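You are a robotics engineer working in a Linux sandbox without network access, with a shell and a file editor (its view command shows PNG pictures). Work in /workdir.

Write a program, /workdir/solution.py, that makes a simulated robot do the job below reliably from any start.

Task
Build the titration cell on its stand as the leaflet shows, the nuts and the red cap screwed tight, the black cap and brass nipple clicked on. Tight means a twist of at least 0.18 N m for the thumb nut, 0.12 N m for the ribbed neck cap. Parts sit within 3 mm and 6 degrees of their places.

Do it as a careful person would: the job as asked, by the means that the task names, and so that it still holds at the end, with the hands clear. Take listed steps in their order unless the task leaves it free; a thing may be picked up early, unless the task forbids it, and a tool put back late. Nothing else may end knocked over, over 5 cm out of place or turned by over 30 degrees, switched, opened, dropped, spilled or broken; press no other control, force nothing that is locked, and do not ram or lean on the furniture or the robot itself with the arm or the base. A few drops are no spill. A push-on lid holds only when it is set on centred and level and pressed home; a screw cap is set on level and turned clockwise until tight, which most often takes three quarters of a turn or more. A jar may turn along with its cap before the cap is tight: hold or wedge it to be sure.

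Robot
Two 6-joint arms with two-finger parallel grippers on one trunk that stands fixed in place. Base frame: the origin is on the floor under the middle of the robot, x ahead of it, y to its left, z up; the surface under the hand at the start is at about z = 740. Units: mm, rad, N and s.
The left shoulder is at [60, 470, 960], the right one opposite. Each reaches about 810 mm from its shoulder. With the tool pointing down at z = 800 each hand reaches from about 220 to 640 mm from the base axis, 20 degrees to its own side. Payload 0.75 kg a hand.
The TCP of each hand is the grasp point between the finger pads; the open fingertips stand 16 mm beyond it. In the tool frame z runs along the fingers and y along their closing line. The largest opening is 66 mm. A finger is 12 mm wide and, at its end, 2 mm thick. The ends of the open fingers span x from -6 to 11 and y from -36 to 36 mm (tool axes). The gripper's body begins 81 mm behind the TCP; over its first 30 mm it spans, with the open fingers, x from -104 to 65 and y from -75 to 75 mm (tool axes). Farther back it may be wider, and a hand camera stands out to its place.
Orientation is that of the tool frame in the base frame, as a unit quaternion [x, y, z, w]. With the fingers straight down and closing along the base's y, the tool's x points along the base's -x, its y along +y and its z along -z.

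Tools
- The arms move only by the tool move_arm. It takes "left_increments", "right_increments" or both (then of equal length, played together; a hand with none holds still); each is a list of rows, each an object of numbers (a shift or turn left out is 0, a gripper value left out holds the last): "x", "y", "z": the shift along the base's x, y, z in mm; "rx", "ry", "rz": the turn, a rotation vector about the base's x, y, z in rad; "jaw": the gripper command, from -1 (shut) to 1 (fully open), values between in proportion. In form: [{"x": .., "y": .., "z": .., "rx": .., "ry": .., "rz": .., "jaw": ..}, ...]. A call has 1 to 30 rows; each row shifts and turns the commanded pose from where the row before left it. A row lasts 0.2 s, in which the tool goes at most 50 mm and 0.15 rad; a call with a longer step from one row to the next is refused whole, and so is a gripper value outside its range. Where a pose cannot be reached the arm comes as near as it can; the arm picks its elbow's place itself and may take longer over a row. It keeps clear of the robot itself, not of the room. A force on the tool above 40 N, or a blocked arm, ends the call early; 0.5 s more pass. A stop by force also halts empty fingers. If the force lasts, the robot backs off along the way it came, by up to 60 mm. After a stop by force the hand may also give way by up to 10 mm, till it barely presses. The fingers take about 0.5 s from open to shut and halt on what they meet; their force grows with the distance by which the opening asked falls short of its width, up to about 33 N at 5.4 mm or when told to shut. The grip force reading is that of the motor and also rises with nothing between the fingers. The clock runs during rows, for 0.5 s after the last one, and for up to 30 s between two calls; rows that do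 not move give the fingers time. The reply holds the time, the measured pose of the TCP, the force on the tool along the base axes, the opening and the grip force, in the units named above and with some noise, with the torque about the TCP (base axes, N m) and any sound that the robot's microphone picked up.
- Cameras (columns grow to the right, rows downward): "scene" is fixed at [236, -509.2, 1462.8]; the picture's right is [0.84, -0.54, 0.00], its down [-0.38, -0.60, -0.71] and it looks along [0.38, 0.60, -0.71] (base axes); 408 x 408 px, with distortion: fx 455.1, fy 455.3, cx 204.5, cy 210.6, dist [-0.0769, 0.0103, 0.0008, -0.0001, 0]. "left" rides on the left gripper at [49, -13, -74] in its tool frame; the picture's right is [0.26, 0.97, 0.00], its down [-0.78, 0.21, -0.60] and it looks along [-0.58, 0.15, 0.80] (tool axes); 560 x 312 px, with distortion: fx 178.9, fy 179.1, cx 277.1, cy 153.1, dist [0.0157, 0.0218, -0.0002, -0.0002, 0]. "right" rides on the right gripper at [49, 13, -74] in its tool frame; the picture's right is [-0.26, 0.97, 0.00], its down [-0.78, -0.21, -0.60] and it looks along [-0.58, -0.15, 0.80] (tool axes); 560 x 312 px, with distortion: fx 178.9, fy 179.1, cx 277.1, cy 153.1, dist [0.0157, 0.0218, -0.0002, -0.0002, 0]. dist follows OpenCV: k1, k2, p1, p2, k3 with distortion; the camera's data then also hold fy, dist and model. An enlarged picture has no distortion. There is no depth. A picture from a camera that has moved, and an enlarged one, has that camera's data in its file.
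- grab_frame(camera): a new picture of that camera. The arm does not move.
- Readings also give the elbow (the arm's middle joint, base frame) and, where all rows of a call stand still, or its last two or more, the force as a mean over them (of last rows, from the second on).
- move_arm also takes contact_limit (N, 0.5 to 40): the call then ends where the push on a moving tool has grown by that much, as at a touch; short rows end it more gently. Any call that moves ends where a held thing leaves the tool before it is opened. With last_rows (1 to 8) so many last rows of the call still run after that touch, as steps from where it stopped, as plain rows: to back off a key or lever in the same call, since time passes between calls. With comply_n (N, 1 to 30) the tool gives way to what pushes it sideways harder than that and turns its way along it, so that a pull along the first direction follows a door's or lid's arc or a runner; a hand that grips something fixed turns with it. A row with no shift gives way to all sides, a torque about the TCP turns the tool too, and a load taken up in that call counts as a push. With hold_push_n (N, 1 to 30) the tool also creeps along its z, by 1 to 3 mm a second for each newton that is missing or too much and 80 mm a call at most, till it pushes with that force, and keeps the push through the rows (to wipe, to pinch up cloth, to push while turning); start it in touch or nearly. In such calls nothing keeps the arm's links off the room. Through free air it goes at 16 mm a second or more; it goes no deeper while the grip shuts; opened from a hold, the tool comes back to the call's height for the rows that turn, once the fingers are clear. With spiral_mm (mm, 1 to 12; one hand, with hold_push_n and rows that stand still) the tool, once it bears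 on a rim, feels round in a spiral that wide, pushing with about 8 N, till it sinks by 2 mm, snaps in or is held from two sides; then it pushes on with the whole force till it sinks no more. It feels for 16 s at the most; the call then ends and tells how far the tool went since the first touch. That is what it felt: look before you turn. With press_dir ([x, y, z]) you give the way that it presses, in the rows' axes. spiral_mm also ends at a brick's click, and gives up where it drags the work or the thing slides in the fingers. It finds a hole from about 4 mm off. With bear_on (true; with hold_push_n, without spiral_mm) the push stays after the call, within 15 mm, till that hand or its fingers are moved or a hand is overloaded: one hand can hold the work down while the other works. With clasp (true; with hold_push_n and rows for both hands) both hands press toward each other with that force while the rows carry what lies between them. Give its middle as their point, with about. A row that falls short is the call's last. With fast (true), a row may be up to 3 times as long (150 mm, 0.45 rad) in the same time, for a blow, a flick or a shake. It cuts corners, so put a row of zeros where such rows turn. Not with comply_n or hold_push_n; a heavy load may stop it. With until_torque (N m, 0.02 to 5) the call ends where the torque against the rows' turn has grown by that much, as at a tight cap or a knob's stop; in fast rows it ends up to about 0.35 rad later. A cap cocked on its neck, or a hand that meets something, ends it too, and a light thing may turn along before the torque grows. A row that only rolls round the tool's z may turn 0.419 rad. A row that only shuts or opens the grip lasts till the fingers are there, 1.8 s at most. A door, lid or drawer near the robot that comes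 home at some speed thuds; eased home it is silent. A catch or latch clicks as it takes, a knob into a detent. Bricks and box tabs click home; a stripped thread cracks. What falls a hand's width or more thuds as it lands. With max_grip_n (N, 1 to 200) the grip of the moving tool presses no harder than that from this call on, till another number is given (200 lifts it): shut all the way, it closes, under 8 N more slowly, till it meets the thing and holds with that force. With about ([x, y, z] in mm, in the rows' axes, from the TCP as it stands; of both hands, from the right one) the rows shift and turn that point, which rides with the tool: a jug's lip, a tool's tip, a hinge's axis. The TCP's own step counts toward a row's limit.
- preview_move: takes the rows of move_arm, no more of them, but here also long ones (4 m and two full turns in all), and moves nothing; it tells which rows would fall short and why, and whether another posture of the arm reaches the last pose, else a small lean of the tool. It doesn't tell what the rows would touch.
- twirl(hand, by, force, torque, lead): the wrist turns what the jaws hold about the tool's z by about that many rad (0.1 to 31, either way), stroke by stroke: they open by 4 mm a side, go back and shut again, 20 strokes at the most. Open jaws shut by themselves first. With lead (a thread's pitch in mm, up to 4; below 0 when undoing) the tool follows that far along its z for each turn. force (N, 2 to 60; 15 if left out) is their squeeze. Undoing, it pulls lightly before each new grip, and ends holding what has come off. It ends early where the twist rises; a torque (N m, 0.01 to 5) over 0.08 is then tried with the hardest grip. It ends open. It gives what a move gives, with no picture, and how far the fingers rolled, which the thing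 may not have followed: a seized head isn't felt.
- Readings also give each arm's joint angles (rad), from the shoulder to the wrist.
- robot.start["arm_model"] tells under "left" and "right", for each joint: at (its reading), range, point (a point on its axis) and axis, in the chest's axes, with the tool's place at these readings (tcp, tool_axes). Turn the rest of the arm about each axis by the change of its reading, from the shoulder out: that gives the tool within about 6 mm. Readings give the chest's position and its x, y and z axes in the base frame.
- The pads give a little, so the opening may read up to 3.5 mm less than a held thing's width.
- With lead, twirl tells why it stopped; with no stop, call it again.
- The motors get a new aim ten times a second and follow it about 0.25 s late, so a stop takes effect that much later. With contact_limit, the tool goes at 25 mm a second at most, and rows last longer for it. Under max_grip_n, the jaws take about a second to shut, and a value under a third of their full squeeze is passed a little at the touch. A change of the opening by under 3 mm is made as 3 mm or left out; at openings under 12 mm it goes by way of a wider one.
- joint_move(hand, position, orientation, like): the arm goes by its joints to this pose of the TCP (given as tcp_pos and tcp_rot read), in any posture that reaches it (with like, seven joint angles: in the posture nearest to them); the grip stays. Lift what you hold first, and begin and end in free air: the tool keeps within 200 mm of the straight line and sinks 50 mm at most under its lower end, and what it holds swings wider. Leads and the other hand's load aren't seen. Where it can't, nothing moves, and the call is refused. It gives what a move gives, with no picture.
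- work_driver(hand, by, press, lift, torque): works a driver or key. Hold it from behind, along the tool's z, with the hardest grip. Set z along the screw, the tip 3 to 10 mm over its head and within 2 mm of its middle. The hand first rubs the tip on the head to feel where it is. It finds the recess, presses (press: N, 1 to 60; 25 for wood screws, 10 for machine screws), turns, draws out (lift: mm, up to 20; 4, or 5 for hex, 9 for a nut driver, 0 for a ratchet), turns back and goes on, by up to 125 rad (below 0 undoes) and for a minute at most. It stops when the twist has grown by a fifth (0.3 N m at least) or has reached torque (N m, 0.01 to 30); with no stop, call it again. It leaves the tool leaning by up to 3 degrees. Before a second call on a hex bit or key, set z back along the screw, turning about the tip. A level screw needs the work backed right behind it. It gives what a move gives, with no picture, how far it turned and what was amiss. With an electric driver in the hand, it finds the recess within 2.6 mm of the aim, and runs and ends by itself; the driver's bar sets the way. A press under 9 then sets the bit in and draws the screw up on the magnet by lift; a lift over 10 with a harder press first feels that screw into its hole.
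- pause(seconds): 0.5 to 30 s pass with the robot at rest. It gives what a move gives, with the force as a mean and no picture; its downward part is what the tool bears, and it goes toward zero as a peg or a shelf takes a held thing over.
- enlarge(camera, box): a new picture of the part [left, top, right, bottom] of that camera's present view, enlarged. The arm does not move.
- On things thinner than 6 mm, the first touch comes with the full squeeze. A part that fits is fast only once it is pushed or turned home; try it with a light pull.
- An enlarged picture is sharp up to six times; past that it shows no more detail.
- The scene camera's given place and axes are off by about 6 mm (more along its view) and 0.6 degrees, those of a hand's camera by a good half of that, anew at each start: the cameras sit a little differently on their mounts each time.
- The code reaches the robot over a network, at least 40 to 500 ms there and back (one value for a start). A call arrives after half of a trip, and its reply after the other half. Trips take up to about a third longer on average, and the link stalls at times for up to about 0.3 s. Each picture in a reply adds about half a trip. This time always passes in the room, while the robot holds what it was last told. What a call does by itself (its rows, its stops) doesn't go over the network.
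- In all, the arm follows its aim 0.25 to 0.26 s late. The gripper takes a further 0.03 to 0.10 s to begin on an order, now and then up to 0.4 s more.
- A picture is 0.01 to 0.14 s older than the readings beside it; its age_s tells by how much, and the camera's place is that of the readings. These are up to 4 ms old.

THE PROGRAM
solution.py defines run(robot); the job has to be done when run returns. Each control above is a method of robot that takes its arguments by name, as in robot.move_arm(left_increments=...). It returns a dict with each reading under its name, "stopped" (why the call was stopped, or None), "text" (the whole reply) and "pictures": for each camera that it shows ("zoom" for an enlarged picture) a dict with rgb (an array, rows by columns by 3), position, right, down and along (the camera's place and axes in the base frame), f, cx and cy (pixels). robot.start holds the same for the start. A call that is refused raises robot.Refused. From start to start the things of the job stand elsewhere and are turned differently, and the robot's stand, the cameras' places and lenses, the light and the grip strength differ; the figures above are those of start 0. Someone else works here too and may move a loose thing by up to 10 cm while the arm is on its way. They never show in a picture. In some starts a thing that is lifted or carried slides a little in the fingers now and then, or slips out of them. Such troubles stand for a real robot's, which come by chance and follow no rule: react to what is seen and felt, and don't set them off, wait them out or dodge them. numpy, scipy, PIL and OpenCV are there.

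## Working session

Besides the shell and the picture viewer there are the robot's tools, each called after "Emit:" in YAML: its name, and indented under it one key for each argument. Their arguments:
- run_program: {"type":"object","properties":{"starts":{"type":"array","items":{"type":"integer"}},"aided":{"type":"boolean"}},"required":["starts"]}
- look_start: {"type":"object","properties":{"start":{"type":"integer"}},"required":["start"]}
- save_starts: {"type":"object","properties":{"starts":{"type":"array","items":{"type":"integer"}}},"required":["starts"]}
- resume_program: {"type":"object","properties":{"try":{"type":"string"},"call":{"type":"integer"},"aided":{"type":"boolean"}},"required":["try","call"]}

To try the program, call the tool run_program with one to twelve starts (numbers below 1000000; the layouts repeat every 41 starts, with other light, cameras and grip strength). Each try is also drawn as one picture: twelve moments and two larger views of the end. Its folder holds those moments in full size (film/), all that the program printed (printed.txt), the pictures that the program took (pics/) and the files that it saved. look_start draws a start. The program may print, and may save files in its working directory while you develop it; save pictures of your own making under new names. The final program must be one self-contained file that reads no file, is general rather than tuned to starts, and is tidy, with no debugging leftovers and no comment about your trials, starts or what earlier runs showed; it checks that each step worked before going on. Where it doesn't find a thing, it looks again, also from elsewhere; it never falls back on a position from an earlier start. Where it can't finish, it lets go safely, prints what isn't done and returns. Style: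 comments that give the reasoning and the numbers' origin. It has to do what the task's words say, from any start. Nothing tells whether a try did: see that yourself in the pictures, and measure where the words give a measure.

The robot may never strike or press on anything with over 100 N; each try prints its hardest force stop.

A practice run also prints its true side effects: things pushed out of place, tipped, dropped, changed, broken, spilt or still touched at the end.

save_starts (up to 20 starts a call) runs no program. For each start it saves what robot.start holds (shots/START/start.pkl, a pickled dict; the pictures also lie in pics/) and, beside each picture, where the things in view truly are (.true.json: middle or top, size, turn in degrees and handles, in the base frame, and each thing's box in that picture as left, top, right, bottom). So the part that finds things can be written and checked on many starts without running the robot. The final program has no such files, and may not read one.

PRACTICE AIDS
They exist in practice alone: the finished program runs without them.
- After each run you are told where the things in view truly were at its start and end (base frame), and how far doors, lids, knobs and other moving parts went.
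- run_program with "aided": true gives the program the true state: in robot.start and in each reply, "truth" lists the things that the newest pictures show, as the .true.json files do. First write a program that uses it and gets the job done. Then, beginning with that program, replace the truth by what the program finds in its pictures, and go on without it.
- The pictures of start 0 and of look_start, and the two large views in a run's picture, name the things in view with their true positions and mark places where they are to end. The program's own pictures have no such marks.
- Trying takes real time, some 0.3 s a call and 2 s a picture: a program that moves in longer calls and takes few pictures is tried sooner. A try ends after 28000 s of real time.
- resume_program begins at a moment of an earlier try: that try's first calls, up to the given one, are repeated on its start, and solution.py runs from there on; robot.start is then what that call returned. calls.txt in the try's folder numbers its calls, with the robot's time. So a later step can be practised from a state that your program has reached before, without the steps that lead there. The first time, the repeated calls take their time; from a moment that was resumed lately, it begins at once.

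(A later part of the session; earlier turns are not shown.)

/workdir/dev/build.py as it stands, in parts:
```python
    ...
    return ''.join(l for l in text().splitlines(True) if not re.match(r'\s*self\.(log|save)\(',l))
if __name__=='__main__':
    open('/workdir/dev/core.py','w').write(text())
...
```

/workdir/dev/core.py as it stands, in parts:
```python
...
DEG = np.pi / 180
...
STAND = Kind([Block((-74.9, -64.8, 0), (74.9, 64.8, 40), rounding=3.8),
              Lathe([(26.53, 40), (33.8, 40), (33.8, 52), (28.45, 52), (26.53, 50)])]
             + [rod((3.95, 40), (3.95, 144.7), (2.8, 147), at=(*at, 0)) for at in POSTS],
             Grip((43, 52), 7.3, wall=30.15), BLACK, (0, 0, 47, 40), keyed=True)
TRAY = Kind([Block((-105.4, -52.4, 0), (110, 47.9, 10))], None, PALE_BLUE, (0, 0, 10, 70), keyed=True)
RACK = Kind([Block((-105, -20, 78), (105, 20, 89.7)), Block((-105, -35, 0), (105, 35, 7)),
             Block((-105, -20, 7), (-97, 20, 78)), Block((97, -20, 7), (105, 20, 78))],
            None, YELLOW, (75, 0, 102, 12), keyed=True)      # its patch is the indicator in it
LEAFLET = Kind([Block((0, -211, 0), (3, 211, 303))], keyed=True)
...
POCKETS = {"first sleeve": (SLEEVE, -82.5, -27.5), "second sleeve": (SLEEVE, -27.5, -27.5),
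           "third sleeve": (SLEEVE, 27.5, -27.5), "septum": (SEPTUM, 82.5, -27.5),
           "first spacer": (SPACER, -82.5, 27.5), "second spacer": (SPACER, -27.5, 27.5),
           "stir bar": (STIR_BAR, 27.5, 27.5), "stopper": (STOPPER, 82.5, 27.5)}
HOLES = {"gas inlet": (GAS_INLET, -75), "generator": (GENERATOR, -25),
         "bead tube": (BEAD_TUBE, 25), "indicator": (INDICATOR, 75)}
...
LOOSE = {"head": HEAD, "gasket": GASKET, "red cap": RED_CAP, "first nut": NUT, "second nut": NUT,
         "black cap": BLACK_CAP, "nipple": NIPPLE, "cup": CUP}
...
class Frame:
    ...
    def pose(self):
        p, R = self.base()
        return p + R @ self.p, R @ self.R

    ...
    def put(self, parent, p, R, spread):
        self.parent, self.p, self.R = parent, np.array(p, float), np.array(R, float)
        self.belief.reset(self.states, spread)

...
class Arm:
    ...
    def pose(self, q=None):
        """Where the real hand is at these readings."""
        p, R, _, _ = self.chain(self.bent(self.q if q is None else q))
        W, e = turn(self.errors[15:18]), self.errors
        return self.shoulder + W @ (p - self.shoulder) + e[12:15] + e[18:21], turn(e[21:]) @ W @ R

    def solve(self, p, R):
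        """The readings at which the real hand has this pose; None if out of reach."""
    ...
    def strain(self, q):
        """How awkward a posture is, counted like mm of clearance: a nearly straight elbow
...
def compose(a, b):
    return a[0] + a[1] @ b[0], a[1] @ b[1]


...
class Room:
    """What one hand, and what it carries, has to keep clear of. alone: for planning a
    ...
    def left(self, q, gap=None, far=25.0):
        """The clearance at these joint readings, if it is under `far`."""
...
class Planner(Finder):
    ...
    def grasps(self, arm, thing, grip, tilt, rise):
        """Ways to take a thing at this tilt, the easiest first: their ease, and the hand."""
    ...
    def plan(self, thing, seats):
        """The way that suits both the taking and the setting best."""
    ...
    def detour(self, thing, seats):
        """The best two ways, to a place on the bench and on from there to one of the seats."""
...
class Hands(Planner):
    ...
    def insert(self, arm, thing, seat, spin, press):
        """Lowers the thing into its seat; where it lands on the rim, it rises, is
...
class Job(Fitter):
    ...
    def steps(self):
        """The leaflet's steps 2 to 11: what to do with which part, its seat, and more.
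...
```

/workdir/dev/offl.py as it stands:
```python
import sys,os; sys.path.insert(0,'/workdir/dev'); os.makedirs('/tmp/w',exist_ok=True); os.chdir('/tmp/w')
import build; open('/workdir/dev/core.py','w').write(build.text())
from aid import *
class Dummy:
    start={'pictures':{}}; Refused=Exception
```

Emit:
run_program:
  starts: [2015,2016,2017,2018,2019,2020,2021,2022,2023,2024,2025,2026]

```text
start 2015: the program ran to its end; ended at 1703 s after 1088 calls; force stops 0; side effects: none; picture: runs/110_start2015/film.png
truly, at the start (base frame, mm): cell stand middle [475.0, 91.0, 813.0], turned -88.0 degrees; cell cup middle [630.0, 108.0, 777.0], turned -63.0 degrees; cell gasket middle [338.0, 206.0, 745.0], turned -52.0 degrees; cell head middle [387.0, 375.0, 754.0], turned -81.0 degrees; spacer middle [399.0, -101.0, 784.0], turned -60.0 degrees; spacer middle [426.0, -149.0, 784.0], turned -60.0 degrees; small stir bar middle [454.0, -197.0, 756.0], turned -60.0 degrees; joint sleeve middle [351.0, -129.0, 754.0], turned -60.0 degrees; joint sleeve middle [379.0, -176.0, 754.0], turned -60.0 degrees; joint sleeve middle [406.0, -224.0, 754.0], turned -60.0 degrees; septum plug middle [433.0, -272.0, 751.0], turned -60.0 degrees; generator electrode middle [579.0, -182.0, 806.0], turned -94.0 degrees; indicator electrode middle [571.0, -282.0, 810.0], turned -94.0 degrees; gas inlet middle [582.0, -132.0, 807.0], turned -94.0 degrees; bead tube middle [575.0, -232.0, 848.0], turned -94.0 degrees; vent stopper middle [481.0, -245.0, 754.0], turned -60.0 degrees
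truly, at the end (base frame, mm): cell stand middle [372.0, 31.0, 813.0], turned -86.0 degrees; cell cup middle [373.0, 30.0, 817.0], turned -64.0 degrees; cell gasket middle [374.0, 30.0, 854.0], turned -65.0 degrees; cell head middle [372.0, 31.0, 873.0], turned -86.0 degrees; spacer middle [369.0, 86.0, 820.0], turned -102.0 degrees; spacer middle [376.0, -24.0, 820.0], turned -48.0 degrees; joint sleeve middle [389.0, 16.0, 872.0], turned -101.0 degrees; joint sleeve middle [388.0, 48.0, 872.0], turned -102.0 degrees; joint sleeve middle [355.0, 46.0, 872.0], turned -68.0 degrees; septum plug middle [357.0, 14.0, 886.0], turned -29.0 degrees; generator electrode middle [389.0, 48.0, 859.0], turned -41.0 degrees; indicator electrode middle [389.0, 16.0, 862.0], turned -70.0 degrees; gas inlet middle [355.0, 46.0, 859.0], turned -66.0 degrees; bead tube middle [389.0, 48.0, 928.0], turned -62.0 degrees; vent stopper middle [389.0, 48.0, 959.0], turned 25.0 degrees; thumb nut middle [376.0, -24.0, 881.0], turned -168.0 degrees
The titration cell is built.

start 2016: the program ran to its end; ended at 876 s after 451 calls; force stops 0; side effects: none; picture: runs/110_start2016/film.png
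truly, at the start (base frame, mm): cell stand middle [476.0, 52.0, 813.0], turned -86.0 degrees; cell cup middle [651.0, 153.0, 777.0], turned -70.0 degrees; cell gasket middle [409.0, 198.0, 745.0], turned -123.0 degrees; cell head middle [427.0, 414.0, 754.0], turned -68.0 degrees; spacer middle [539.0, -112.0, 784.0], turned -93.0 degrees; spacer middle [536.0, -167.0, 784.0], turned -93.0 degrees; joint sleeve middle [484.0, -109.0, 754.0], turned -93.0 degrees; joint sleeve middle [481.0, -164.0, 754.0], turned -93.0 degrees; joint sleeve middle [478.0, -219.0, 754.0], turned -93.0 degrees; septum plug middle [475.0, -274.0, 751.0], turned -93.0 degrees; generator electrode middle [658.0, -130.0, 806.0], turned -93.0 degrees; indicator electrode middle [652.0, -229.0, 810.0], turned -93.0 degrees; gas inlet middle [661.0, -80.0, 807.0], turned -93.0 degrees; bead tube middle [655.0, -179.0, 848.0], turned -93.0 degrees; vent stopper middle [530.0, -277.0, 754.0], turned -93.0 degrees; thumb nut middle [551.0, 324.0, 748.0], turned -89.0 degrees
truly, at the end (base frame, mm): cell stand middle [366.0, -4.0, 813.0], turned -86.0 degrees; cell cup middle [367.0, -4.0, 817.0], turned -84.0 degrees; cell gasket middle [366.0, -5.0, 854.0], turned -179.0 degrees; cell head middle [366.0, -4.0, 873.0], turned -86.0 degrees; spacer middle [371.0, -59.0, 820.0], turned -74.0 degrees; joint sleeve middle [484.0, -109.0, 754.0], turned -93.0 degrees; joint sleeve middle [482.0, -164.0, 754.0], turned -93.0 degrees; joint sleeve middle [479.0, -219.0, 754.0], turned -93.0 degrees; septum plug middle [476.0, -274.0, 751.0], turned -93.0 degrees; generator electrode middle [658.0, -130.0, 806.0], turned -93.0 degrees; indicator electrode middle [652.0, -229.0, 810.0], turned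 -93.0 degrees; gas inlet middle [661.0, -80.0, 807.0], turned -93.0 degrees; bead tube middle [655.0, -179.0, 848.0], turned -93.0 degrees; vent stopper middle [531.0, -277.0, 754.0], turned -93.0 degrees; thumb nut middle [362.0, 51.0, 881.0], turned 145.0 degrees; thumb nut middle [788.0, 327.0, 748.0], turned -74.0 degrees
Not done: no hand can bring the second nut to its place; not fitted: first sleeve, second sleeve, third sleeve, septum, stopper, red cap, second nut, black cap, nipple, gas inlet, generator, bead tube, indicator.

start 2017: the program ran to its end; ended at 1847 s after 1097 calls; force stops 0; side effects: none; picture: runs/110_start2017/film.png
truly, at the start (base frame, mm): cell stand middle [496.0, 85.0, 813.0], turned -95.0 degrees; cell cup middle [644.0, 260.0, 777.0], turned -75.0 degrees; cell gasket middle [356.0, 146.0, 745.0], turned -77.0 degrees; cell head middle [356.0, 344.0, 754.0], turned -91.0 degrees; spacer middle [460.0, -97.0, 784.0], turned -68.0 degrees; spacer middle [481.0, -148.0, 784.0], turned -68.0 degrees; small stir bar middle [501.0, -199.0, 756.0], turned -68.0 degrees; joint sleeve middle [409.0, -117.0, 754.0], turned -68.0 degrees; joint sleeve middle [430.0, -168.0, 754.0], turned -68.0 degrees; joint sleeve middle [450.0, -219.0, 754.0], turned -68.0 degrees; septum plug middle [471.0, -270.0, 751.0], turned -68.0 degrees; generator electrode middle [647.0, -127.0, 806.0], turned -92.0 degrees; indicator electrode middle [644.0, -227.0, 810.0], turned -92.0 degrees; gas inlet middle [649.0, -77.0, 807.0], turned -92.0 degrees; bead tube middle [646.0, -177.0, 848.0], turned -92.0 degrees; vent stopper middle [522.0, -250.0, 754.0], turned -68.0 degrees
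truly, at the end (base frame, mm): cell stand middle [409.0, 110.0, 813.0], turned -95.0 degrees; cell cup middle [409.0, 110.0, 817.0], turned -109.0 degrees; cell gasket middle [410.0, 110.0, 854.0], turned -82.0 degrees; cell head middle [408.0, 110.0, 873.0], turned -95.0 degrees; spacer middle [414.0, 164.0, 820.0], turned -82.0 degrees; spacer middle [404.0, 55.0, 820.0], turned -11.0 degrees; joint sleeve middle [424.0, 92.0, 872.0], turned -170.0 degrees; joint sleeve middle [427.0, 126.0, 872.0], turned 7.0 degrees; joint sleeve middle [394.0, 129.0, 872.0], turned 41.0 degrees; septum plug middle [390.0, 96.0, 886.0], turned 19.0 degrees; gas inlet middle [394.0, 129.0, 859.0], turned -43.0 degrees; bead tube middle [427.0, 126.0, 928.0], turned -18.0 degrees; vent stopper middle [427.0, 127.0, 959.0], turned 8.0 degrees; thumb nut middle [413.0, 164.0, 881.0], turned -104.0 degrees; thumb nut middle [404.0, 55.0, 881.0], turned -166.0 degrees; ribbed neck cap middle [390.0, 95.0, 887.0], turned 173.0 degrees
The titration cell is built.

start 2018: the program ran to its end; ended at 1923 s after 1182 calls; force stops 0; side effects: none; picture: runs/110_start2018/film.png
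truly, at the start (base frame, mm): cell stand middle [457.0, 66.0, 813.0], turned -102.0 degrees; cell cup middle [616.0, 173.0, 777.0], turned -65.0 degrees; cell gasket middle [344.0, 223.0, 745.0], turned -81.0 degrees; cell head middle [471.0, 370.0, 754.0], turned -116.0 degrees; spacer middle [540.0, -120.0, 784.0], turned -111.0 degrees; spacer middle [520.0, -171.0, 784.0], turned -111.0 degrees; small stir bar middle [500.0, -222.0, 756.0], turned -111.0 degrees; joint sleeve middle [489.0, -100.0, 754.0], turned -111.0 degrees; joint sleeve middle [469.0, -151.0, 754.0], turned -111.0 degrees; joint sleeve middle [449.0, -202.0, 754.0], turned -111.0 degrees; septum plug middle [429.0, -253.0, 751.0], turned -111.0 degrees; generator electrode middle [632.0, -154.0, 806.0], turned -86.0 degrees; indicator electrode middle [639.0, -254.0, 810.0], turned -86.0 degrees; gas inlet middle [628.0, -104.0, 807.0], turned -86.0 degrees; bead tube middle [636.0, -204.0, 848.0], turned -86.0 degrees; vent stopper middle [480.0, -273.0, 754.0], turned -111.0 degrees
truly, at the end (base frame, mm): cell stand middle [369.0, 25.0, 813.0], turned -96.0 degrees; cell cup middle [370.0, 24.0, 817.0], turned -96.0 degrees; cell gasket middle [370.0, 24.0, 854.0], turned -98.0 degrees; cell head middle [369.0, 25.0, 873.0], turned -96.0 degrees; spacer middle [363.0, -29.0, 820.0], turned -90.0 degrees; small stir bar middle [370.0, 26.0, 788.0], turned 173.0 degrees; joint sleeve middle [383.0, 7.0, 872.0], turned -141.0 degrees; joint sleeve middle [387.0, 40.0, 872.0], turned -111.0 degrees; joint sleeve middle [354.0, 43.0, 872.0], turned -109.0 degrees; septum plug middle [351.0, 10.0, 886.0], turned -82.0 degrees; generator electrode middle [387.0, 40.0, 859.0], turned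 -44.0 degrees; indicator electrode middle [383.0, 7.0, 862.0], turned -75.0 degrees; gas inlet middle [354.0, 43.0, 859.0], turned -56.0 degrees; bead tube middle [387.0, 41.0, 928.0], turned -53.0 degrees; vent stopper middle [387.0, 41.0, 959.0], turned -135.0 degrees; thumb nut middle [375.0, 80.0, 881.0], turned 180.0 degrees
The titration cell is built.

start 2019: the program ran to its end; ended at 1758 s after 1111 calls; force stops 0; side effects: none; picture: runs/110_start2019/film.png
truly, at the start (base frame, mm): cell stand middle [524.0, 87.0, 813.0], turned -68.0 degrees; cell cup middle [617.0, 261.0, 777.0], turned -106.0 degrees; cell gasket middle [361.0, 127.0, 745.0], turned -122.0 degrees; cell head middle [399.0, 396.0, 754.0], turned -126.0 degrees; spacer middle [428.0, -97.0, 784.0], turned -82.0 degrees; spacer middle [436.0, -151.0, 784.0], turned -82.0 degrees; small stir bar middle [444.0, -205.0, 756.0], turned -82.0 degrees; joint sleeve middle [374.0, -104.0, 754.0], turned -82.0 degrees; joint sleeve middle [382.0, -159.0, 754.0], turned -82.0 degrees; joint sleeve middle [389.0, -213.0, 754.0], turned -82.0 degrees; septum plug middle [397.0, -268.0, 751.0], turned -82.0 degrees; generator electrode middle [591.0, -138.0, 806.0], turned -81.0 degrees; indicator electrode middle [607.0, -237.0, 810.0], turned -81.0 degrees; gas inlet middle [583.0, -89.0, 807.0], turned -81.0 degrees; bead tube middle [599.0, -187.0, 848.0], turned -81.0 degrees; vent stopper middle [451.0, -260.0, 754.0], turned -82.0 degrees
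truly, at the end (base frame, mm): cell stand middle [407.0, 109.0, 813.0], turned -74.0 degrees; cell cup middle [408.0, 109.0, 817.0], turned -62.0 degrees; cell gasket middle [408.0, 109.0, 854.0], turned -126.0 degrees; cell head middle [407.0, 109.0, 873.0], turned -74.0 degrees; spacer middle [393.0, 162.0, 820.0], turned -28.0 degrees; spacer middle [422.0, 57.0, 820.0], turned -110.0 degrees; small stir bar middle [409.0, 108.0, 788.0], turned -165.0 degrees; joint sleeve middle [428.0, 97.0, 872.0], turned -149.0 degrees; joint sleeve middle [419.0, 130.0, 872.0], turned -89.0 degrees; joint sleeve middle [388.0, 120.0, 872.0], turned -89.0 degrees; septum plug middle [396.0, 88.0, 886.0], turned -110.0 degrees; generator electrode middle [419.0, 130.0, 859.0], turned -16.0 degrees; indicator electrode middle [428.0, 97.0, 862.0], turned -101.0 degrees; gas inlet middle [388.0, 120.0, 859.0], turned -70.0 degrees; bead tube middle [419.0, 130.0, 928.0], turned -90.0 degrees; vent stopper middle [420.0, 130.0, 959.0], turned -116.0 degrees
The titration cell is built.

start 2020: the program ran to its end; ended at 1839 s after 1064 calls; force stops 0; side effects: none; picture: runs/110_start2020/film.png
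truly, at the start (base frame, mm): cell stand middle [497.0, 56.0, 813.0], turned -99.0 degrees; cell cup middle [645.0, 266.0, 777.0], turned -92.0 degrees; cell gasket middle [504.0, 211.0, 745.0], turned -91.0 degrees; cell head middle [350.0, 315.0, 754.0], turned -84.0 degrees; spacer middle [428.0, -90.0, 784.0], turned -64.0 degrees; spacer middle [452.0, -139.0, 784.0], turned -64.0 degrees; small stir bar middle [477.0, -188.0, 756.0], turned -64.0 degrees; joint sleeve middle [379.0, -114.0, 754.0], turned -64.0 degrees; joint sleeve middle [403.0, -163.0, 754.0], turned -64.0 degrees; joint sleeve middle [427.0, -213.0, 754.0], turned -64.0 degrees; septum plug middle [452.0, -262.0, 751.0], turned -64.0 degrees; generator electrode middle [659.0, -172.0, 806.0], turned -96.0 degrees; indicator electrode middle [649.0, -272.0, 810.0], turned -96.0 degrees; gas inlet middle [664.0, -122.0, 807.0], turned -96.0 degrees; bead tube middle [654.0, -222.0, 848.0], turned -96.0 degrees; vent stopper middle [501.0, -238.0, 754.0], turned -64.0 degrees
truly, at the end (base frame, mm): cell stand middle [415.0, 94.0, 813.0], turned -102.0 degrees; cell cup middle [415.0, 94.0, 817.0], turned -82.0 degrees; cell gasket middle [415.0, 94.0, 854.0], turned -104.0 degrees; cell head middle [415.0, 94.0, 873.0], turned -103.0 degrees; spacer middle [426.0, 147.0, 820.0], turned -18.0 degrees; spacer middle [403.0, 40.0, 820.0], turned -10.0 degrees; joint sleeve middle [428.0, 75.0, 872.0], turned -26.0 degrees; joint sleeve middle [435.0, 107.0, 872.0], turned 2.0 degrees; joint sleeve middle [403.0, 115.0, 872.0], turned 33.0 degrees; septum plug middle [395.0, 82.0, 886.0], turned 23.0 degrees; generator electrode middle [436.0, 108.0, 859.0], turned -54.0 degrees;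 indicator electrode middle [428.0, 75.0, 862.0], turned 6.0 degrees; gas inlet middle [403.0, 115.0, 859.0], turned -65.0 degrees; bead tube middle [436.0, 107.0, 928.0], turned -39.0 degrees; vent stopper middle [436.0, 107.0, 959.0], turned 14.0 degrees; thumb nut middle [426.0, 148.0, 881.0], turned -117.0 degrees
The titration cell is built.

start 2021: the program ran to its end; ended at 1928 s after 1062 calls; force stops 0; side effects: none; picture: runs/110_start2021/film.png
truly, at the start (base frame, mm): cell stand middle [527.0, 90.0, 813.0], turned -96.0 degrees; cell cup middle [665.0, 119.0, 777.0], turned -78.0 degrees; cell gasket middle [374.0, 184.0, 745.0], turned -88.0 degrees; cell head middle [404.0, 375.0, 754.0], turned -64.0 degrees; spacer middle [479.0, -100.0, 784.0], turned -67.0 degrees; spacer middle [500.0, -151.0, 784.0], turned -67.0 degrees; small stir bar middle [522.0, -201.0, 756.0], turned -67.0 degrees; joint sleeve middle [428.0, -121.0, 754.0], turned -67.0 degrees; joint sleeve middle [450.0, -172.0, 754.0], turned -67.0 degrees; joint sleeve middle [471.0, -223.0, 754.0], turned -67.0 degrees; septum plug middle [492.0, -273.0, 751.0], turned -67.0 degrees; generator electrode middle [663.0, -113.0, 806.0], turned -90.0 degrees; indicator electrode middle [664.0, -213.0, 810.0], turned -90.0 degrees; gas inlet middle [663.0, -63.0, 807.0], turned -90.0 degrees; bead tube middle [664.0, -163.0, 848.0], turned -90.0 degrees; vent stopper middle [543.0, -252.0, 754.0], turned -67.0 degrees
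truly, at the end (base frame, mm): cell stand middle [364.0, 2.0, 813.0], turned -102.0 degrees; cell cup middle [365.0, 2.0, 817.0], turned -64.0 degrees; cell gasket middle [365.0, 3.0, 854.0], turned -138.0 degrees; cell head middle [365.0, 2.0, 873.0], turned -103.0 degrees; spacer middle [376.0, 56.0, 820.0], turned -25.0 degrees; spacer middle [352.0, -52.0, 820.0], turned -49.0 degrees; joint sleeve middle [376.0, -17.0, 872.0], turned -148.0 degrees; joint sleeve middle [385.0, 15.0, 872.0], turned -57.0 degrees; joint sleeve middle [353.0, 22.0, 872.0], turned -28.0 degrees; septum plug middle [345.0, -10.0, 886.0], turned -33.0 degrees; generator electrode middle [385.0, 15.0, 859.0], turned -78.0 degrees; indicator electrode middle [377.0, -17.0, 862.0], turned -98.0 degrees; gas inlet middle [353.0, 22.0, 859.0], turned -20.0 degrees; bead tube middle [385.0, 15.0, 928.0], turned -61.0 degrees; vent stopper middle [385.0, 15.0, 959.0], turned -36.0 degrees; thumb nut middle [376.0, 56.0, 881.0], turned -147.0 degrees
The titration cell is built.

start 2022: the program ran to its end; ended at 2001 s after 1123 calls; force stops 0; side effects: none; picture: runs/110_start2022/film.png
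truly, at the start (base frame, mm): cell stand middle [501.0, 68.0, 813.0], turned -110.0 degrees; cell cup middle [650.0, 174.0, 777.0], turned -82.0 degrees; cell gasket middle [394.0, 240.0, 745.0], turned -97.0 degrees; cell head middle [363.0, 391.0, 754.0], turned -79.0 degrees; spacer middle [443.0, -77.0, 784.0], turned -73.0 degrees; spacer middle [459.0, -129.0, 784.0], turned -73.0 degrees; small stir bar middle [475.0, -182.0, 756.0], turned -73.0 degrees; joint sleeve middle [390.0, -93.0, 754.0], turned -73.0 degrees; joint sleeve middle [407.0, -145.0, 754.0], turned -73.0 degrees; joint sleeve middle [423.0, -198.0, 754.0], turned -73.0 degrees; septum plug middle [439.0, -250.0, 751.0], turned -73.0 degrees; generator electrode middle [661.0, -170.0, 806.0], turned -94.0 degrees; indicator electrode middle [654.0, -270.0, 810.0], turned -94.0 degrees; gas inlet middle [664.0, -121.0, 807.0], turned -94.0 degrees; bead tube middle [657.0, -220.0, 848.0], turned -94.0 degrees; vent stopper middle [491.0, -234.0, 754.0], turned -73.0 degrees
truly, at the end (base frame, mm): cell stand middle [422.0, 92.0, 813.0], turned -109.0 degrees; cell cup middle [422.0, 92.0, 817.0], turned -77.0 degrees; cell gasket middle [423.0, 93.0, 854.0], turned -110.0 degrees; cell head middle [421.0, 93.0, 873.0], turned -109.0 degrees; spacer middle [440.0, 144.0, 820.0], turned -100.0 degrees; spacer middle [403.0, 41.0, 820.0], turned -101.0 degrees; small stir bar middle [423.0, 94.0, 788.0], turned -21.0 degrees; joint sleeve middle [432.0, 72.0, 872.0], turned -35.0 degrees; joint sleeve middle [443.0, 103.0, 872.0], turned -94.0 degrees; joint sleeve middle [411.0, 115.0, 872.0], turned -94.0 degrees; septum plug middle [400.0, 83.0, 886.0], turned -101.0 degrees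; generator electrode middle [443.0, 104.0, 859.0], turned -28.0 degrees; indicator electrode middle [433.0, 72.0, 862.0], turned -6.0 degrees; gas inlet middle [411.0, 115.0, 859.0], turned -66.0 degrees; bead tube middle [443.0, 104.0, 928.0], turned -100.0 degrees; vent stopper middle [443.0, 104.0, 959.0], turned -99.0 degrees
The titration cell is built.

start 2023: the program ran to its end; ended at 1612 s after 1071 calls; force stops 0; side effects: none; picture: runs/110_start2023/film.png
truly, at the start (base frame, mm): cell stand middle [472.0, 70.0, 813.0], turned -114.0 degrees; cell cup middle [652.0, 122.0, 777.0], turned -54.0 degrees; cell gasket middle [474.0, 234.0, 745.0], turned -83.0 degrees; cell head middle [422.0, 389.0, 754.0], turned -111.0 degrees; spacer middle [551.0, -108.0, 784.0], turned -90.0 degrees; spacer middle [552.0, -163.0, 784.0], turned -90.0 degrees; joint sleeve middle [496.0, -109.0, 754.0], turned -90.0 degrees; joint sleeve middle [497.0, -164.0, 754.0], turned -90.0 degrees; joint sleeve middle [497.0, -219.0, 754.0], turned -90.0 degrees; septum plug middle [497.0, -274.0, 751.0], turned -90.0 degrees; generator electrode middle [651.0, -109.0, 806.0], turned -83.0 degrees; indicator electrode middle [664.0, -209.0, 810.0], turned -83.0 degrees; gas inlet middle [645.0, -60.0, 807.0], turned -83.0 degrees; bead tube middle [657.0, -159.0, 848.0], turned -83.0 degrees; vent stopper middle [552.0, -273.0, 754.0], turned -90.0 degrees; thumb nut middle [664.0, 272.0, 748.0], turned -120.0 degrees
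truly, at the end (base frame, mm): cell stand middle [412.0, 95.0, 813.0], turned -117.0 degrees; cell cup middle [411.0, 95.0, 817.0], turned -94.0 degrees; cell gasket middle [412.0, 94.0, 854.0], turned -110.0 degrees; cell head middle [411.0, 95.0, 873.0], turned -117.0 degrees; spacer middle [387.0, 46.0, 820.0], turned -51.0 degrees; joint sleeve middle [419.0, 73.0, 872.0], turned 43.0 degrees; joint sleeve middle [433.0, 103.0, 872.0], turned -42.0 degrees; joint sleeve middle [404.0, 117.0, 872.0], turned -18.0 degrees; septum plug middle [389.0, 87.0, 886.0], turned 1.0 degrees; indicator electrode middle [419.0, 73.0, 862.0], turned -35.0 degrees; gas inlet middle [405.0, 117.0, 859.0], turned -71.0 degrees; bead tube middle [434.0, 103.0, 928.0], turned -42.0 degrees; vent stopper middle [434.0, 103.0, 959.0], turned -1.0 degrees; thumb nut middle [436.0, 144.0, 881.0], turned -169.0 degrees; thumb nut middle [387.0, 46.0, 881.0], turned 105.0 degrees; ribbed neck cap middle [389.0, 88.0, 887.0], turned -174.0 degrees
The titration cell is built.

start 2024: the program ran to its end; ended at 1863 s after 1166 calls; force stops 0; side effects: none; picture: runs/110_start2024/film.png
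truly, at the start (base frame, mm): cell stand middle [441.0, 78.0, 813.0], turned -87.0 degrees; cell cup middle [631.0, 237.0, 777.0], turned -86.0 degrees; cell gasket middle [389.0, 232.0, 745.0], turned -93.0 degrees; cell head middle [396.0, 368.0, 754.0], turned -98.0 degrees; spacer middle [383.0, -81.0, 784.0], turned -70.0 degrees; spacer middle [402.0, -133.0, 784.0], turned -70.0 degrees; small stir bar middle [421.0, -184.0, 756.0], turned -70.0 degrees; joint sleeve middle [331.0, -101.0, 754.0], turned -70.0 degrees; joint sleeve middle [351.0, -152.0, 754.0], turned -70.0 degrees; joint sleeve middle [370.0, -204.0, 754.0], turned -70.0 degrees; septum plug middle [389.0, -255.0, 751.0], turned -70.0 degrees; generator electrode middle [610.0, -72.0, 806.0], turned -70.0 degrees; indicator electrode middle [645.0, -165.0, 810.0], turned -70.0 degrees; gas inlet middle [593.0, -25.0, 807.0], turned -70.0 degrees; bead tube middle [627.0, -119.0, 848.0], turned -70.0 degrees; vent stopper middle [441.0, -236.0, 754.0], turned -70.0 degrees
truly, at the end (base frame, mm): cell stand middle [394.0, 96.0, 813.0], turned -95.0 degrees; cell cup middle [394.0, 96.0, 817.0], turned -157.0 degrees; cell gasket middle [394.0, 95.0, 854.0], turned -107.0 degrees; cell head middle [394.0, 96.0, 873.0], turned -95.0 degrees; spacer middle [398.0, 150.0, 820.0], turned -58.0 degrees; spacer middle [389.0, 41.0, 820.0], turned -99.0 degrees; joint sleeve middle [409.0, 78.0, 872.0], turned -20.0 degrees; joint sleeve middle [412.0, 110.0, 872.0], turned -81.0 degrees; joint sleeve middle [379.0, 113.0, 872.0], turned -80.0 degrees; septum plug middle [376.0, 81.0, 886.0], turned -100.0 degrees; generator electrode middle [412.0, 111.0, 859.0], turned -3.0 degrees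; indicator electrode middle [410.0, 78.0, 862.0], turned -26.0 degrees; gas inlet middle [380.0, 113.0, 859.0], turned -111.0 degrees; bead tube middle [413.0, 111.0, 928.0], turned -55.0 degrees; vent stopper middle [412.0, 110.0, 959.0], turned -96.0 degrees; thumb nut middle [398.0, 151.0, 881.0], turned -175.0 degrees
Not done: the stir bar is not seen within 3 mm and 6 degrees of its place in the cup.

start 2025: the program ran to its end; ended at 1702 s after 1073 calls; force stops 0; side effects: none; picture: runs/110_start2025/film.png
truly, at the start (base frame, mm): cell stand middle [492.0, 90.0, 813.0], turned -107.0 degrees; cell cup middle [641.0, 249.0, 777.0], turned -97.0 degrees; cell gasket middle [445.0, 234.0, 745.0], turned -92.0 degrees; cell head middle [442.0, 373.0, 754.0], turned -120.0 degrees; spacer middle [543.0, -54.0, 784.0], turned -88.0 degrees; spacer middle [544.0, -109.0, 784.0], turned -88.0 degrees; small stir bar middle [546.0, -164.0, 756.0], turned -88.0 degrees; joint sleeve middle [488.0, -55.0, 754.0], turned -88.0 degrees; joint sleeve middle [489.0, -110.0, 754.0], turned -88.0 degrees; joint sleeve middle [491.0, -165.0, 754.0], turned -88.0 degrees; septum plug middle [492.0, -220.0, 751.0], turned -88.0 degrees; generator electrode middle [665.0, -141.0, 806.0], turned -99.0 degrees; indicator electrode middle [649.0, -240.0, 810.0], turned -99.0 degrees; gas inlet middle [673.0, -91.0, 807.0], turned -99.0 degrees; bead tube middle [657.0, -190.0, 848.0], turned -99.0 degrees; vent stopper middle [547.0, -219.0, 754.0], turned -88.0 degrees
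truly, at the end (base frame, mm): cell stand middle [365.0, 69.0, 813.0], turned -110.0 degrees; cell cup middle [365.0, 69.0, 817.0], turned -122.0 degrees; cell gasket middle [366.0, 69.0, 854.0], turned -109.0 degrees; cell head middle [365.0, 68.0, 873.0], turned -110.0 degrees; spacer middle [347.0, 17.0, 820.0], turned -70.0 degrees; small stir bar middle [366.0, 68.0, 788.0], turned 163.0 degrees; joint sleeve middle [375.0, 48.0, 872.0], turned -16.0 degrees; joint sleeve middle [387.0, 79.0, 872.0], turned -125.0 degrees; joint sleeve middle [356.0, 90.0, 872.0], turned -94.0 degrees; septum plug middle [344.0, 58.0, 886.0], turned -98.0 degrees; generator electrode middle [387.0, 79.0, 859.0], turned -19.0 degrees; indicator electrode middle [375.0, 48.0, 862.0], turned -36.0 degrees; gas inlet middle [356.0, 90.0, 859.0], turned -52.0 degrees; bead tube middle [388.0, 79.0, 928.0], turned -64.0 degrees; vent stopper middle [387.0, 79.0, 959.0], turned -96.0 degrees; thumb nut middle [384.0, 120.0, 881.0], turned -137.0 degrees
The titration cell is built.

start 2026: the program ran to its end; ended at 2096 s after 1193 calls; force stops 0; side effects: none; picture: runs/110_start2026/film.png
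truly, at the start (base frame, mm): cell stand middle [513.0, 78.0, 813.0], turned -92.0 degrees; cell cup middle [608.0, 243.0, 777.0], turned -78.0 degrees; cell gasket middle [332.0, 127.0, 745.0], turned -63.0 degrees; cell head middle [481.0, 365.0, 754.0], turned -83.0 degrees; spacer middle [503.0, -100.0, 784.0], turned -108.0 degrees; spacer middle [486.0, -153.0, 784.0], turned -108.0 degrees; small stir bar middle [469.0, -205.0, 756.0], turned -108.0 degrees; joint sleeve middle [451.0, -84.0, 754.0], turned -108.0 degrees; joint sleeve middle [434.0, -136.0, 754.0], turned -108.0 degrees; joint sleeve middle [417.0, -188.0, 754.0], turned -108.0 degrees; septum plug middle [400.0, -241.0, 751.0], turned -108.0 degrees; generator electrode middle [606.0, -142.0, 806.0], turned -78.0 degrees; indicator electrode middle [627.0, -240.0, 810.0], turned -78.0 degrees; gas inlet middle [595.0, -93.0, 807.0], turned -78.0 degrees; bead tube middle [616.0, -191.0, 848.0], turned -78.0 degrees; vent stopper middle [452.0, -257.0, 754.0], turned -108.0 degrees
truly, at the end (base frame, mm): cell stand middle [406.0, 103.0, 813.0], turned -100.0 degrees; cell cup middle [406.0, 103.0, 817.0], turned -178.0 degrees; cell gasket middle [407.0, 103.0, 854.0], turned -61.0 degrees; cell head middle [406.0, 103.0, 873.0], turned -100.0 degrees; spacer middle [396.0, 49.0, 820.0], turned -52.0 degrees; small stir bar middle [407.0, 103.0, 788.0], turned 169.0 degrees; joint sleeve middle [419.0, 84.0, 872.0], turned 159.0 degrees; joint sleeve middle [426.0, 117.0, 872.0], turned -51.0 degrees; joint sleeve middle [393.0, 123.0, 872.0], turned -21.0 degrees; septum plug middle [387.0, 90.0, 886.0], turned -25.0 degrees; generator electrode middle [426.0, 118.0, 859.0],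 turned -16.0 degrees; indicator electrode middle [419.0, 84.0, 862.0], turned -45.0 degrees; gas inlet middle [394.0, 123.0, 859.0], turned -22.0 degrees; bead tube middle [426.0, 118.0, 928.0], turned -6.0 degrees; vent stopper middle [426.0, 118.0, 959.0], turned -21.0 degrees; thumb nut middle [415.0, 157.0, 881.0], turned -136.0 degrees
The titration cell is built.
```

```bash
cd /workdir && tail -45 runs/110_start2016/calls.txt | awk '{printf "%s:%s:%s ", $1,$2,substr($4,1,4)} END{print ""}' | fold -w 200; python3 - <<'E'
import glob,cv2,numpy as np
F=sorted(glob.glob('runs/110_start2016/pics/*_zoom.png'),key=lambda f:int(f.split('/')[-1].split('_')[0]))
T=[]
for f in F[-12:]:
    im=cv2.resize(cv2.imread(f),(400,223),interpolation=cv2.INTER_AREA); cv2.putText(im,f.split('/')[-1][:4],(4,16),0,.55,(0,0,255),2); T.append(im)
cv2.imwrite('/tmp/m.png',np.vstack([np.hstack(T[i:i+4]) for i in range(0,12,4)]))
E
```

```text
407:795.4:move 408:799.0:move 409:799.3:enla 410:801.0:move 411:806.8:move 412:807.8:join 413:808.9:move 414:809.9:move 415:811.0:move 416:812.0:move 417:813.1:move 418:814.1:move 419:815.2:move 420:8
16.2:move 421:817.3:move 422:818.3:move 423:819.4:move 424:820.5:move 425:821.6:move 426:822.6:move 427:823.6:move 428:824.7:move 429:825.7:move 430:826.7:move 431:827.8:move 432:829.0:move 433:830.4:
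move 434:832.2:move 435:832.5:enla 436:834.9:move 437:835.2:enla 438:843.6:move 439:845.4:move 440:845.8:enla 441:851.2:move 442:854.5:move 443:854.8:enla 444:858.8:move 445:862.4:move 446:862.7:enla 
447:865.8:move 448:866.2:enla 449:870.2:move 450:870.6:enla 451:876.2:move 
```

View /tmp/m.png

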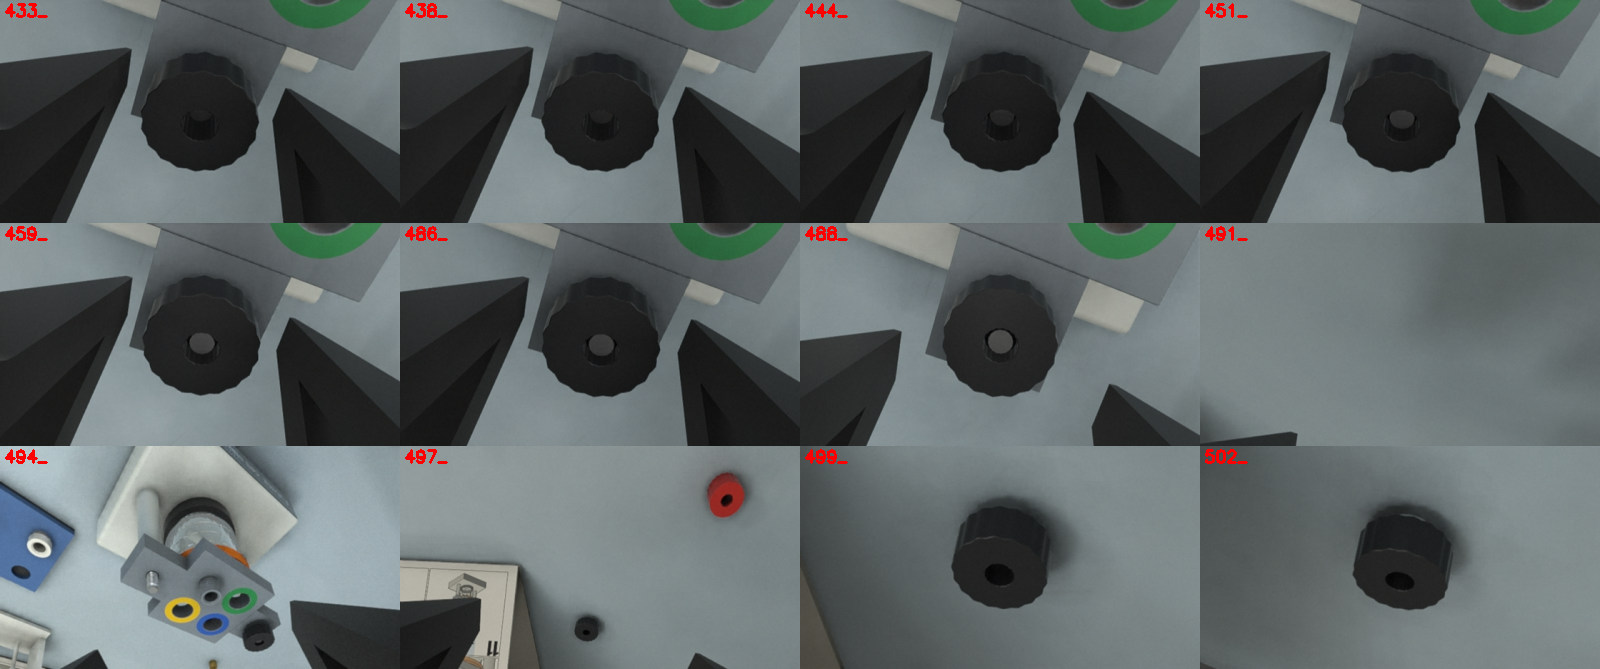

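View /workdir/runs/110_start2016/film.png

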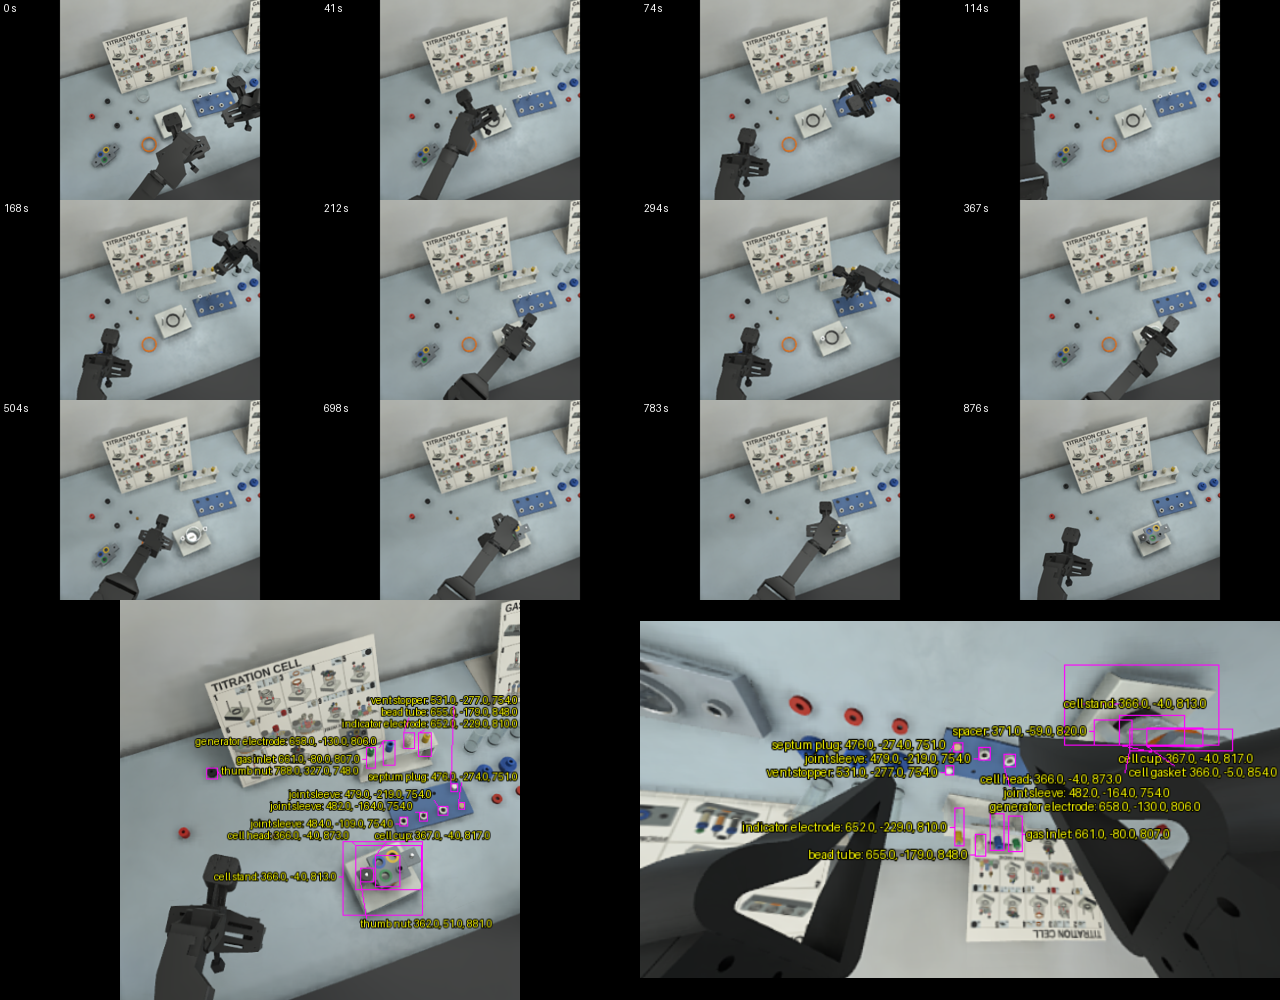

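```bash
cd /workdir && cat dev/loose.py | head -50; grep -n "def solve" -A42 src/40_arm.py; grep -n "def strain" -A22 src/40_arm.py; sed -n 172,200p src/20_parts.py
```

```text
# views from saved pictures of a run without states
from off import *
import json
class Cam(Frame):
    arms=[]; name='x'
    class robot: n=0
def view_of(g,f,spread=(12,12,12,.06,.06,.06)):
    j=json.load(open(f+'.json')); j['rgb']=cv2.imread(f+'.png')[...,::-1]
    return View(Cam(g.belief,None,*Camera.given(j),spread),j)
89:    def solve(self, p, R):
90-        """The readings at which the real hand has this pose; None if out of reach."""
91-        W, e = turn(self.errors[15:18]), self.errors
92-        R = W.T @ turn(-e[21:]) @ R
93-        wrist = (p - e[12:15] - e[18:21] - self.shoulder) @ W - R[:, 2] * HAND
94-        cos = (wrist @ wrist - UPPER_ARM ** 2 - FOREARM ** 2) / (2 * UPPER_ARM * FOREARM)
95-        # Nearly straight, the elbow answers a mm with a degree; folded up, the
96-        # hand comes too near the upper arm and the trunk.
97-        if not -0.75 < cos < 0.985:
98-            return None
99-        bend = np.arccos(cos)
100-        rise = (np.arctan2(norm(wrist[:2]), wrist[2])
101-                - np.arctan2(FOREARM * np.sin(bend), UPPER_ARM + FOREARM * cos))
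102-        M = (rz(bearing(wrist)) @ ry(rise + bend)).T @ R
103-        q = np.array([self.sign * bearing(wrist), rise - CROOK, bend + CROOK,
104-                      self.sign * bearing(M[:, 2]), lean(M), self.sign * np.arctan2(M[2, 1], -M[2, 0])])
105-        q = q - (self.bent(q) - q)
106-        return q if ((q > self.limits[:, 0] + 0.03) & (q < self.limits[:, 1] - 0.03)).all() else None
107-
108-    def strain(self, q):
109-        """How awkward a posture is, counted like mm of clearance: a nearly straight elbow
110-        or wrist, a forearm rolled over, and most of all a joint with no way left to go."""
111-        if q is None:
112-            return np.inf
113-        bend, spare = q[2] - CROOK, np.minimum(q - self.limits[:, 0], self.limits[:, 1] - q).min()
114-        return (12 * max(0, 0.65 - bend) + 10 * max(0, 0.55 - q[4]) + 0.5 * abs(q[3])
115-                + 80 * max(0, 0.35 - bend, 0.13 - spare))
116-
117-    def jacobian(self, about):
118-        J = np.zeros((6, len(self.belief.cov)))
119-        p = self.pose()[0]
120-        at_hand = twist_map(p, np.eye(3), about)
121-        joints = at_hand @ self.rates(self.bent(self.q))
122-        J[:, self.states] = np.hstack([joints, joints * self.weight(self.q),
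123-                                       twist_map(self.shoulder, np.eye(3), about), at_hand])
124-        return J
125-
126-    def absorb(self, change):
127-        self.errors += change
128-
129-    def bodies(self, q=None):
130-        """Its two fingers, its palm and its two links."""
131-        q = self.q if q is None else q
108:    def strain(self, q):
109-        """How awkward a posture is, counted like mm of clearance: a nearly straight elbow
110-        or wrist, a forearm rolled over, and most of all a joint with no way left to go."""
111-        if q is None:
112-            return np.inf
113-        bend, spare = q[2] - CROOK, np.minimum(q - self.limits[:, 0], self.limits[:, 1] - q).min()
114-        return (12 * max(0, 0.65 - bend) + 10 * max(0, 0.55 - q[4]) + 0.5 * abs(q[3])
115-                + 80 * max(0, 0.35 - bend, 0.13 - spare))
116-
117-    def jacobian(self, about):
118-        J = np.zeros((6, len(self.belief.cov)))
119-        p = self.pose()[0]
120-        at_hand = twist_map(p, np.eye(3), about)
121-        joints = at_hand @ self.rates(self.bent(self.q))
122-        J[:, self.states] = np.hstack([joints, joints * self.weight(self.q),
123-                                       twist_map(self.shoulder, np.eye(3), about), at_hand])
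124-        return J
125-
126-    def absorb(self, change):
127-        self.errors += change
128-
129-    def bodies(self, q=None):
130-        """Its two fingers, its palm and its two links."""

# The gripper in the tool's axes, carved from pictures of it. A finger's y
# counts from its inner face.
FINGER = Hull([(x, y, z) for z, xs, ys in (
    (16, (-1.5, 8.5), (0, 2)), (0, (-8, 12.5), (0, 8.5)), (-30, (-21, 22), (2, 22)),
    (-48, (-28, 30), (4, 25.5)), (-70, (-21, 22), (5, 27))) for x in xs for y in ys])
PALM = [Hull([(i * x, j * y, z) for x, y in ((22, 75), (38, 30)) for i in (1, -1) for j in (1, -1)
              for z in (-70, -106)]),
        Block((-38, -32, -200), (38, 32, -106), drawn=False),
        Block((-104, -30, -150), (-38, 30, -92), drawn=False),
        Block((40, -24, -92), (63, 24, -68), drawn=False)]
FINGER_SKIN = np.vstack([(P := skin(FINGER, 2.5))[P[:, 2] > -5], (P := skin(FINGER, 6))[P[:, 2] <= -5]])
PALM_SKIN = np.vstack([skin(solid, 9) for solid in PALM])
LINK = rod((45, -45), (45, 345), drawn=False)
```

```bash
cd /workdir && cat dev/off.py; cat > dev/far.py <<'E'
import sys,glob; sys.path.insert(0,'/workdir/dev')
from offl import *
from go import *
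class R0: n=0
def load(path):
    g=pickle.load(open(path,'rb'))
    for o in [g,g.scene,*g.arms,*[a.camera for a in g.arms]]: o.robot=R0
    kinds={'stand':STAND,'tray':TRAY,'rack':RACK,'leaflet':LEAFLET,**LOOSE,**{k:v[0] for k,v in {**POCKETS,**HOLES}.items()}}
    for k,t in g.named.items(): t.kind=kinds[k]; t.grip=t.kind.grip
    return g
if __name__=='__main__':
    for d in sorted(glob.glob('/workdir/runs/0[78]*_*/state_first_nut.pkl')):
        if int(d.split('start')[1].split('/')[0])%41==2016%41: print(d); path=d
    g=load(path); nut=g.named['second nut']; print([(t.name,t.p) for t in g.things if t.parent is None])
    nut.put(None,np.array([788,327,740.]),np.eye(3),np.zeros(6)); arm=g.left
    for tilt in (46,51,54,57,60,63,66,70):
        ways=g.grasps(arm,nut,nut.grip,tilt*DEG,30); e,h=ways[0]; P=compose(nut.pose(),h); q=arm.solve(*P)
        room=Room(g,arm,skip=[nut],alone=True)
        print(tilt,round(e,1),P[0],None if q is None else (q/DEG,round(arm.strain(q),1),round(room.left(q,37.6),1)))
    seat=[s for s in g.steps() if s[1]=='second nut'][0][2]
    print(g.plan(nut,[seat]).ease,[w.ease for w in g.detour(nut,[seat])])
E
python3 dev/far.py
```

```text
from go import *
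class Null:
    start={}; Refused=OSError
def load(run,name):
    os.chdir('/tmp')
    d=glob.glob('/workdir/runs/%s'%run)[0]
    g=restore(d+'/state_%s.pkl'%name,Null())
    kinds={'stand':STAND,'tray':TRAY,'rack':RACK,'leaflet':LEAFLET,**LOOSE,**{k:v[0] for k,v in {**POCKETS,**HOLES}.items()}}
    for k,t in g.named.items(): t.kind=kinds[k]; t.grip=t.kind.grip
    homes(g)
    g.log=lambda *a:print(*map(fmt,a))
    return g
import kin
def pic(run,n):
    d='/workdir/runs/'+run; ns=[c[0] for c in kin.load(d) if c[1]=='enlarge']
    fs=sorted(glob.glob(d+'/pics/*_zoom.png'),key=lambda f:int(f.split('/')[-1].split('_')[0]))
    assert len(fs)==len(ns),(len(fs),len(ns))
    return cv2.imread(fs[ns.index(n)])
/workdir/runs/071_start171/state_first_nut.pkl
/workdir/runs/072_start171/state_first_nut.pkl
/workdir/runs/082_start253/state_first_nut.pkl
[('stand', array([375.6,  -1.4, 740. ])), ('leaflet', array([727.9,  45.4, 742.6])), ('tray', array([ 509. , -195.7,  740. ])), ('rack', array([ 658.2, -155.4,  740. ])), ('red cap', array([640.4, 435.9, 740. ])), ('second nut', array([698.2, 339.5, 740. ])), ('black cap', array([600.9, 236.9, 740. ])), ('nipple', array([556.8, 214.2, 740. ]))]
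46 -inf [782.3 328.1 760.7] None
51 -inf [781.4 328.3 760.2] None
54 -inf [780.9 328.4 759.8] None
57 -inf [780.4 328.5 759.3] None
60 -inf [779.9 328.6 758.9] None
63 -inf [782.6 328.1 756.4] None
66 -inf [782.2 328.1 756.1] None
70 -inf [781.8 328.2 755.6] None
-25.0 [-25.0, -25.0]
```

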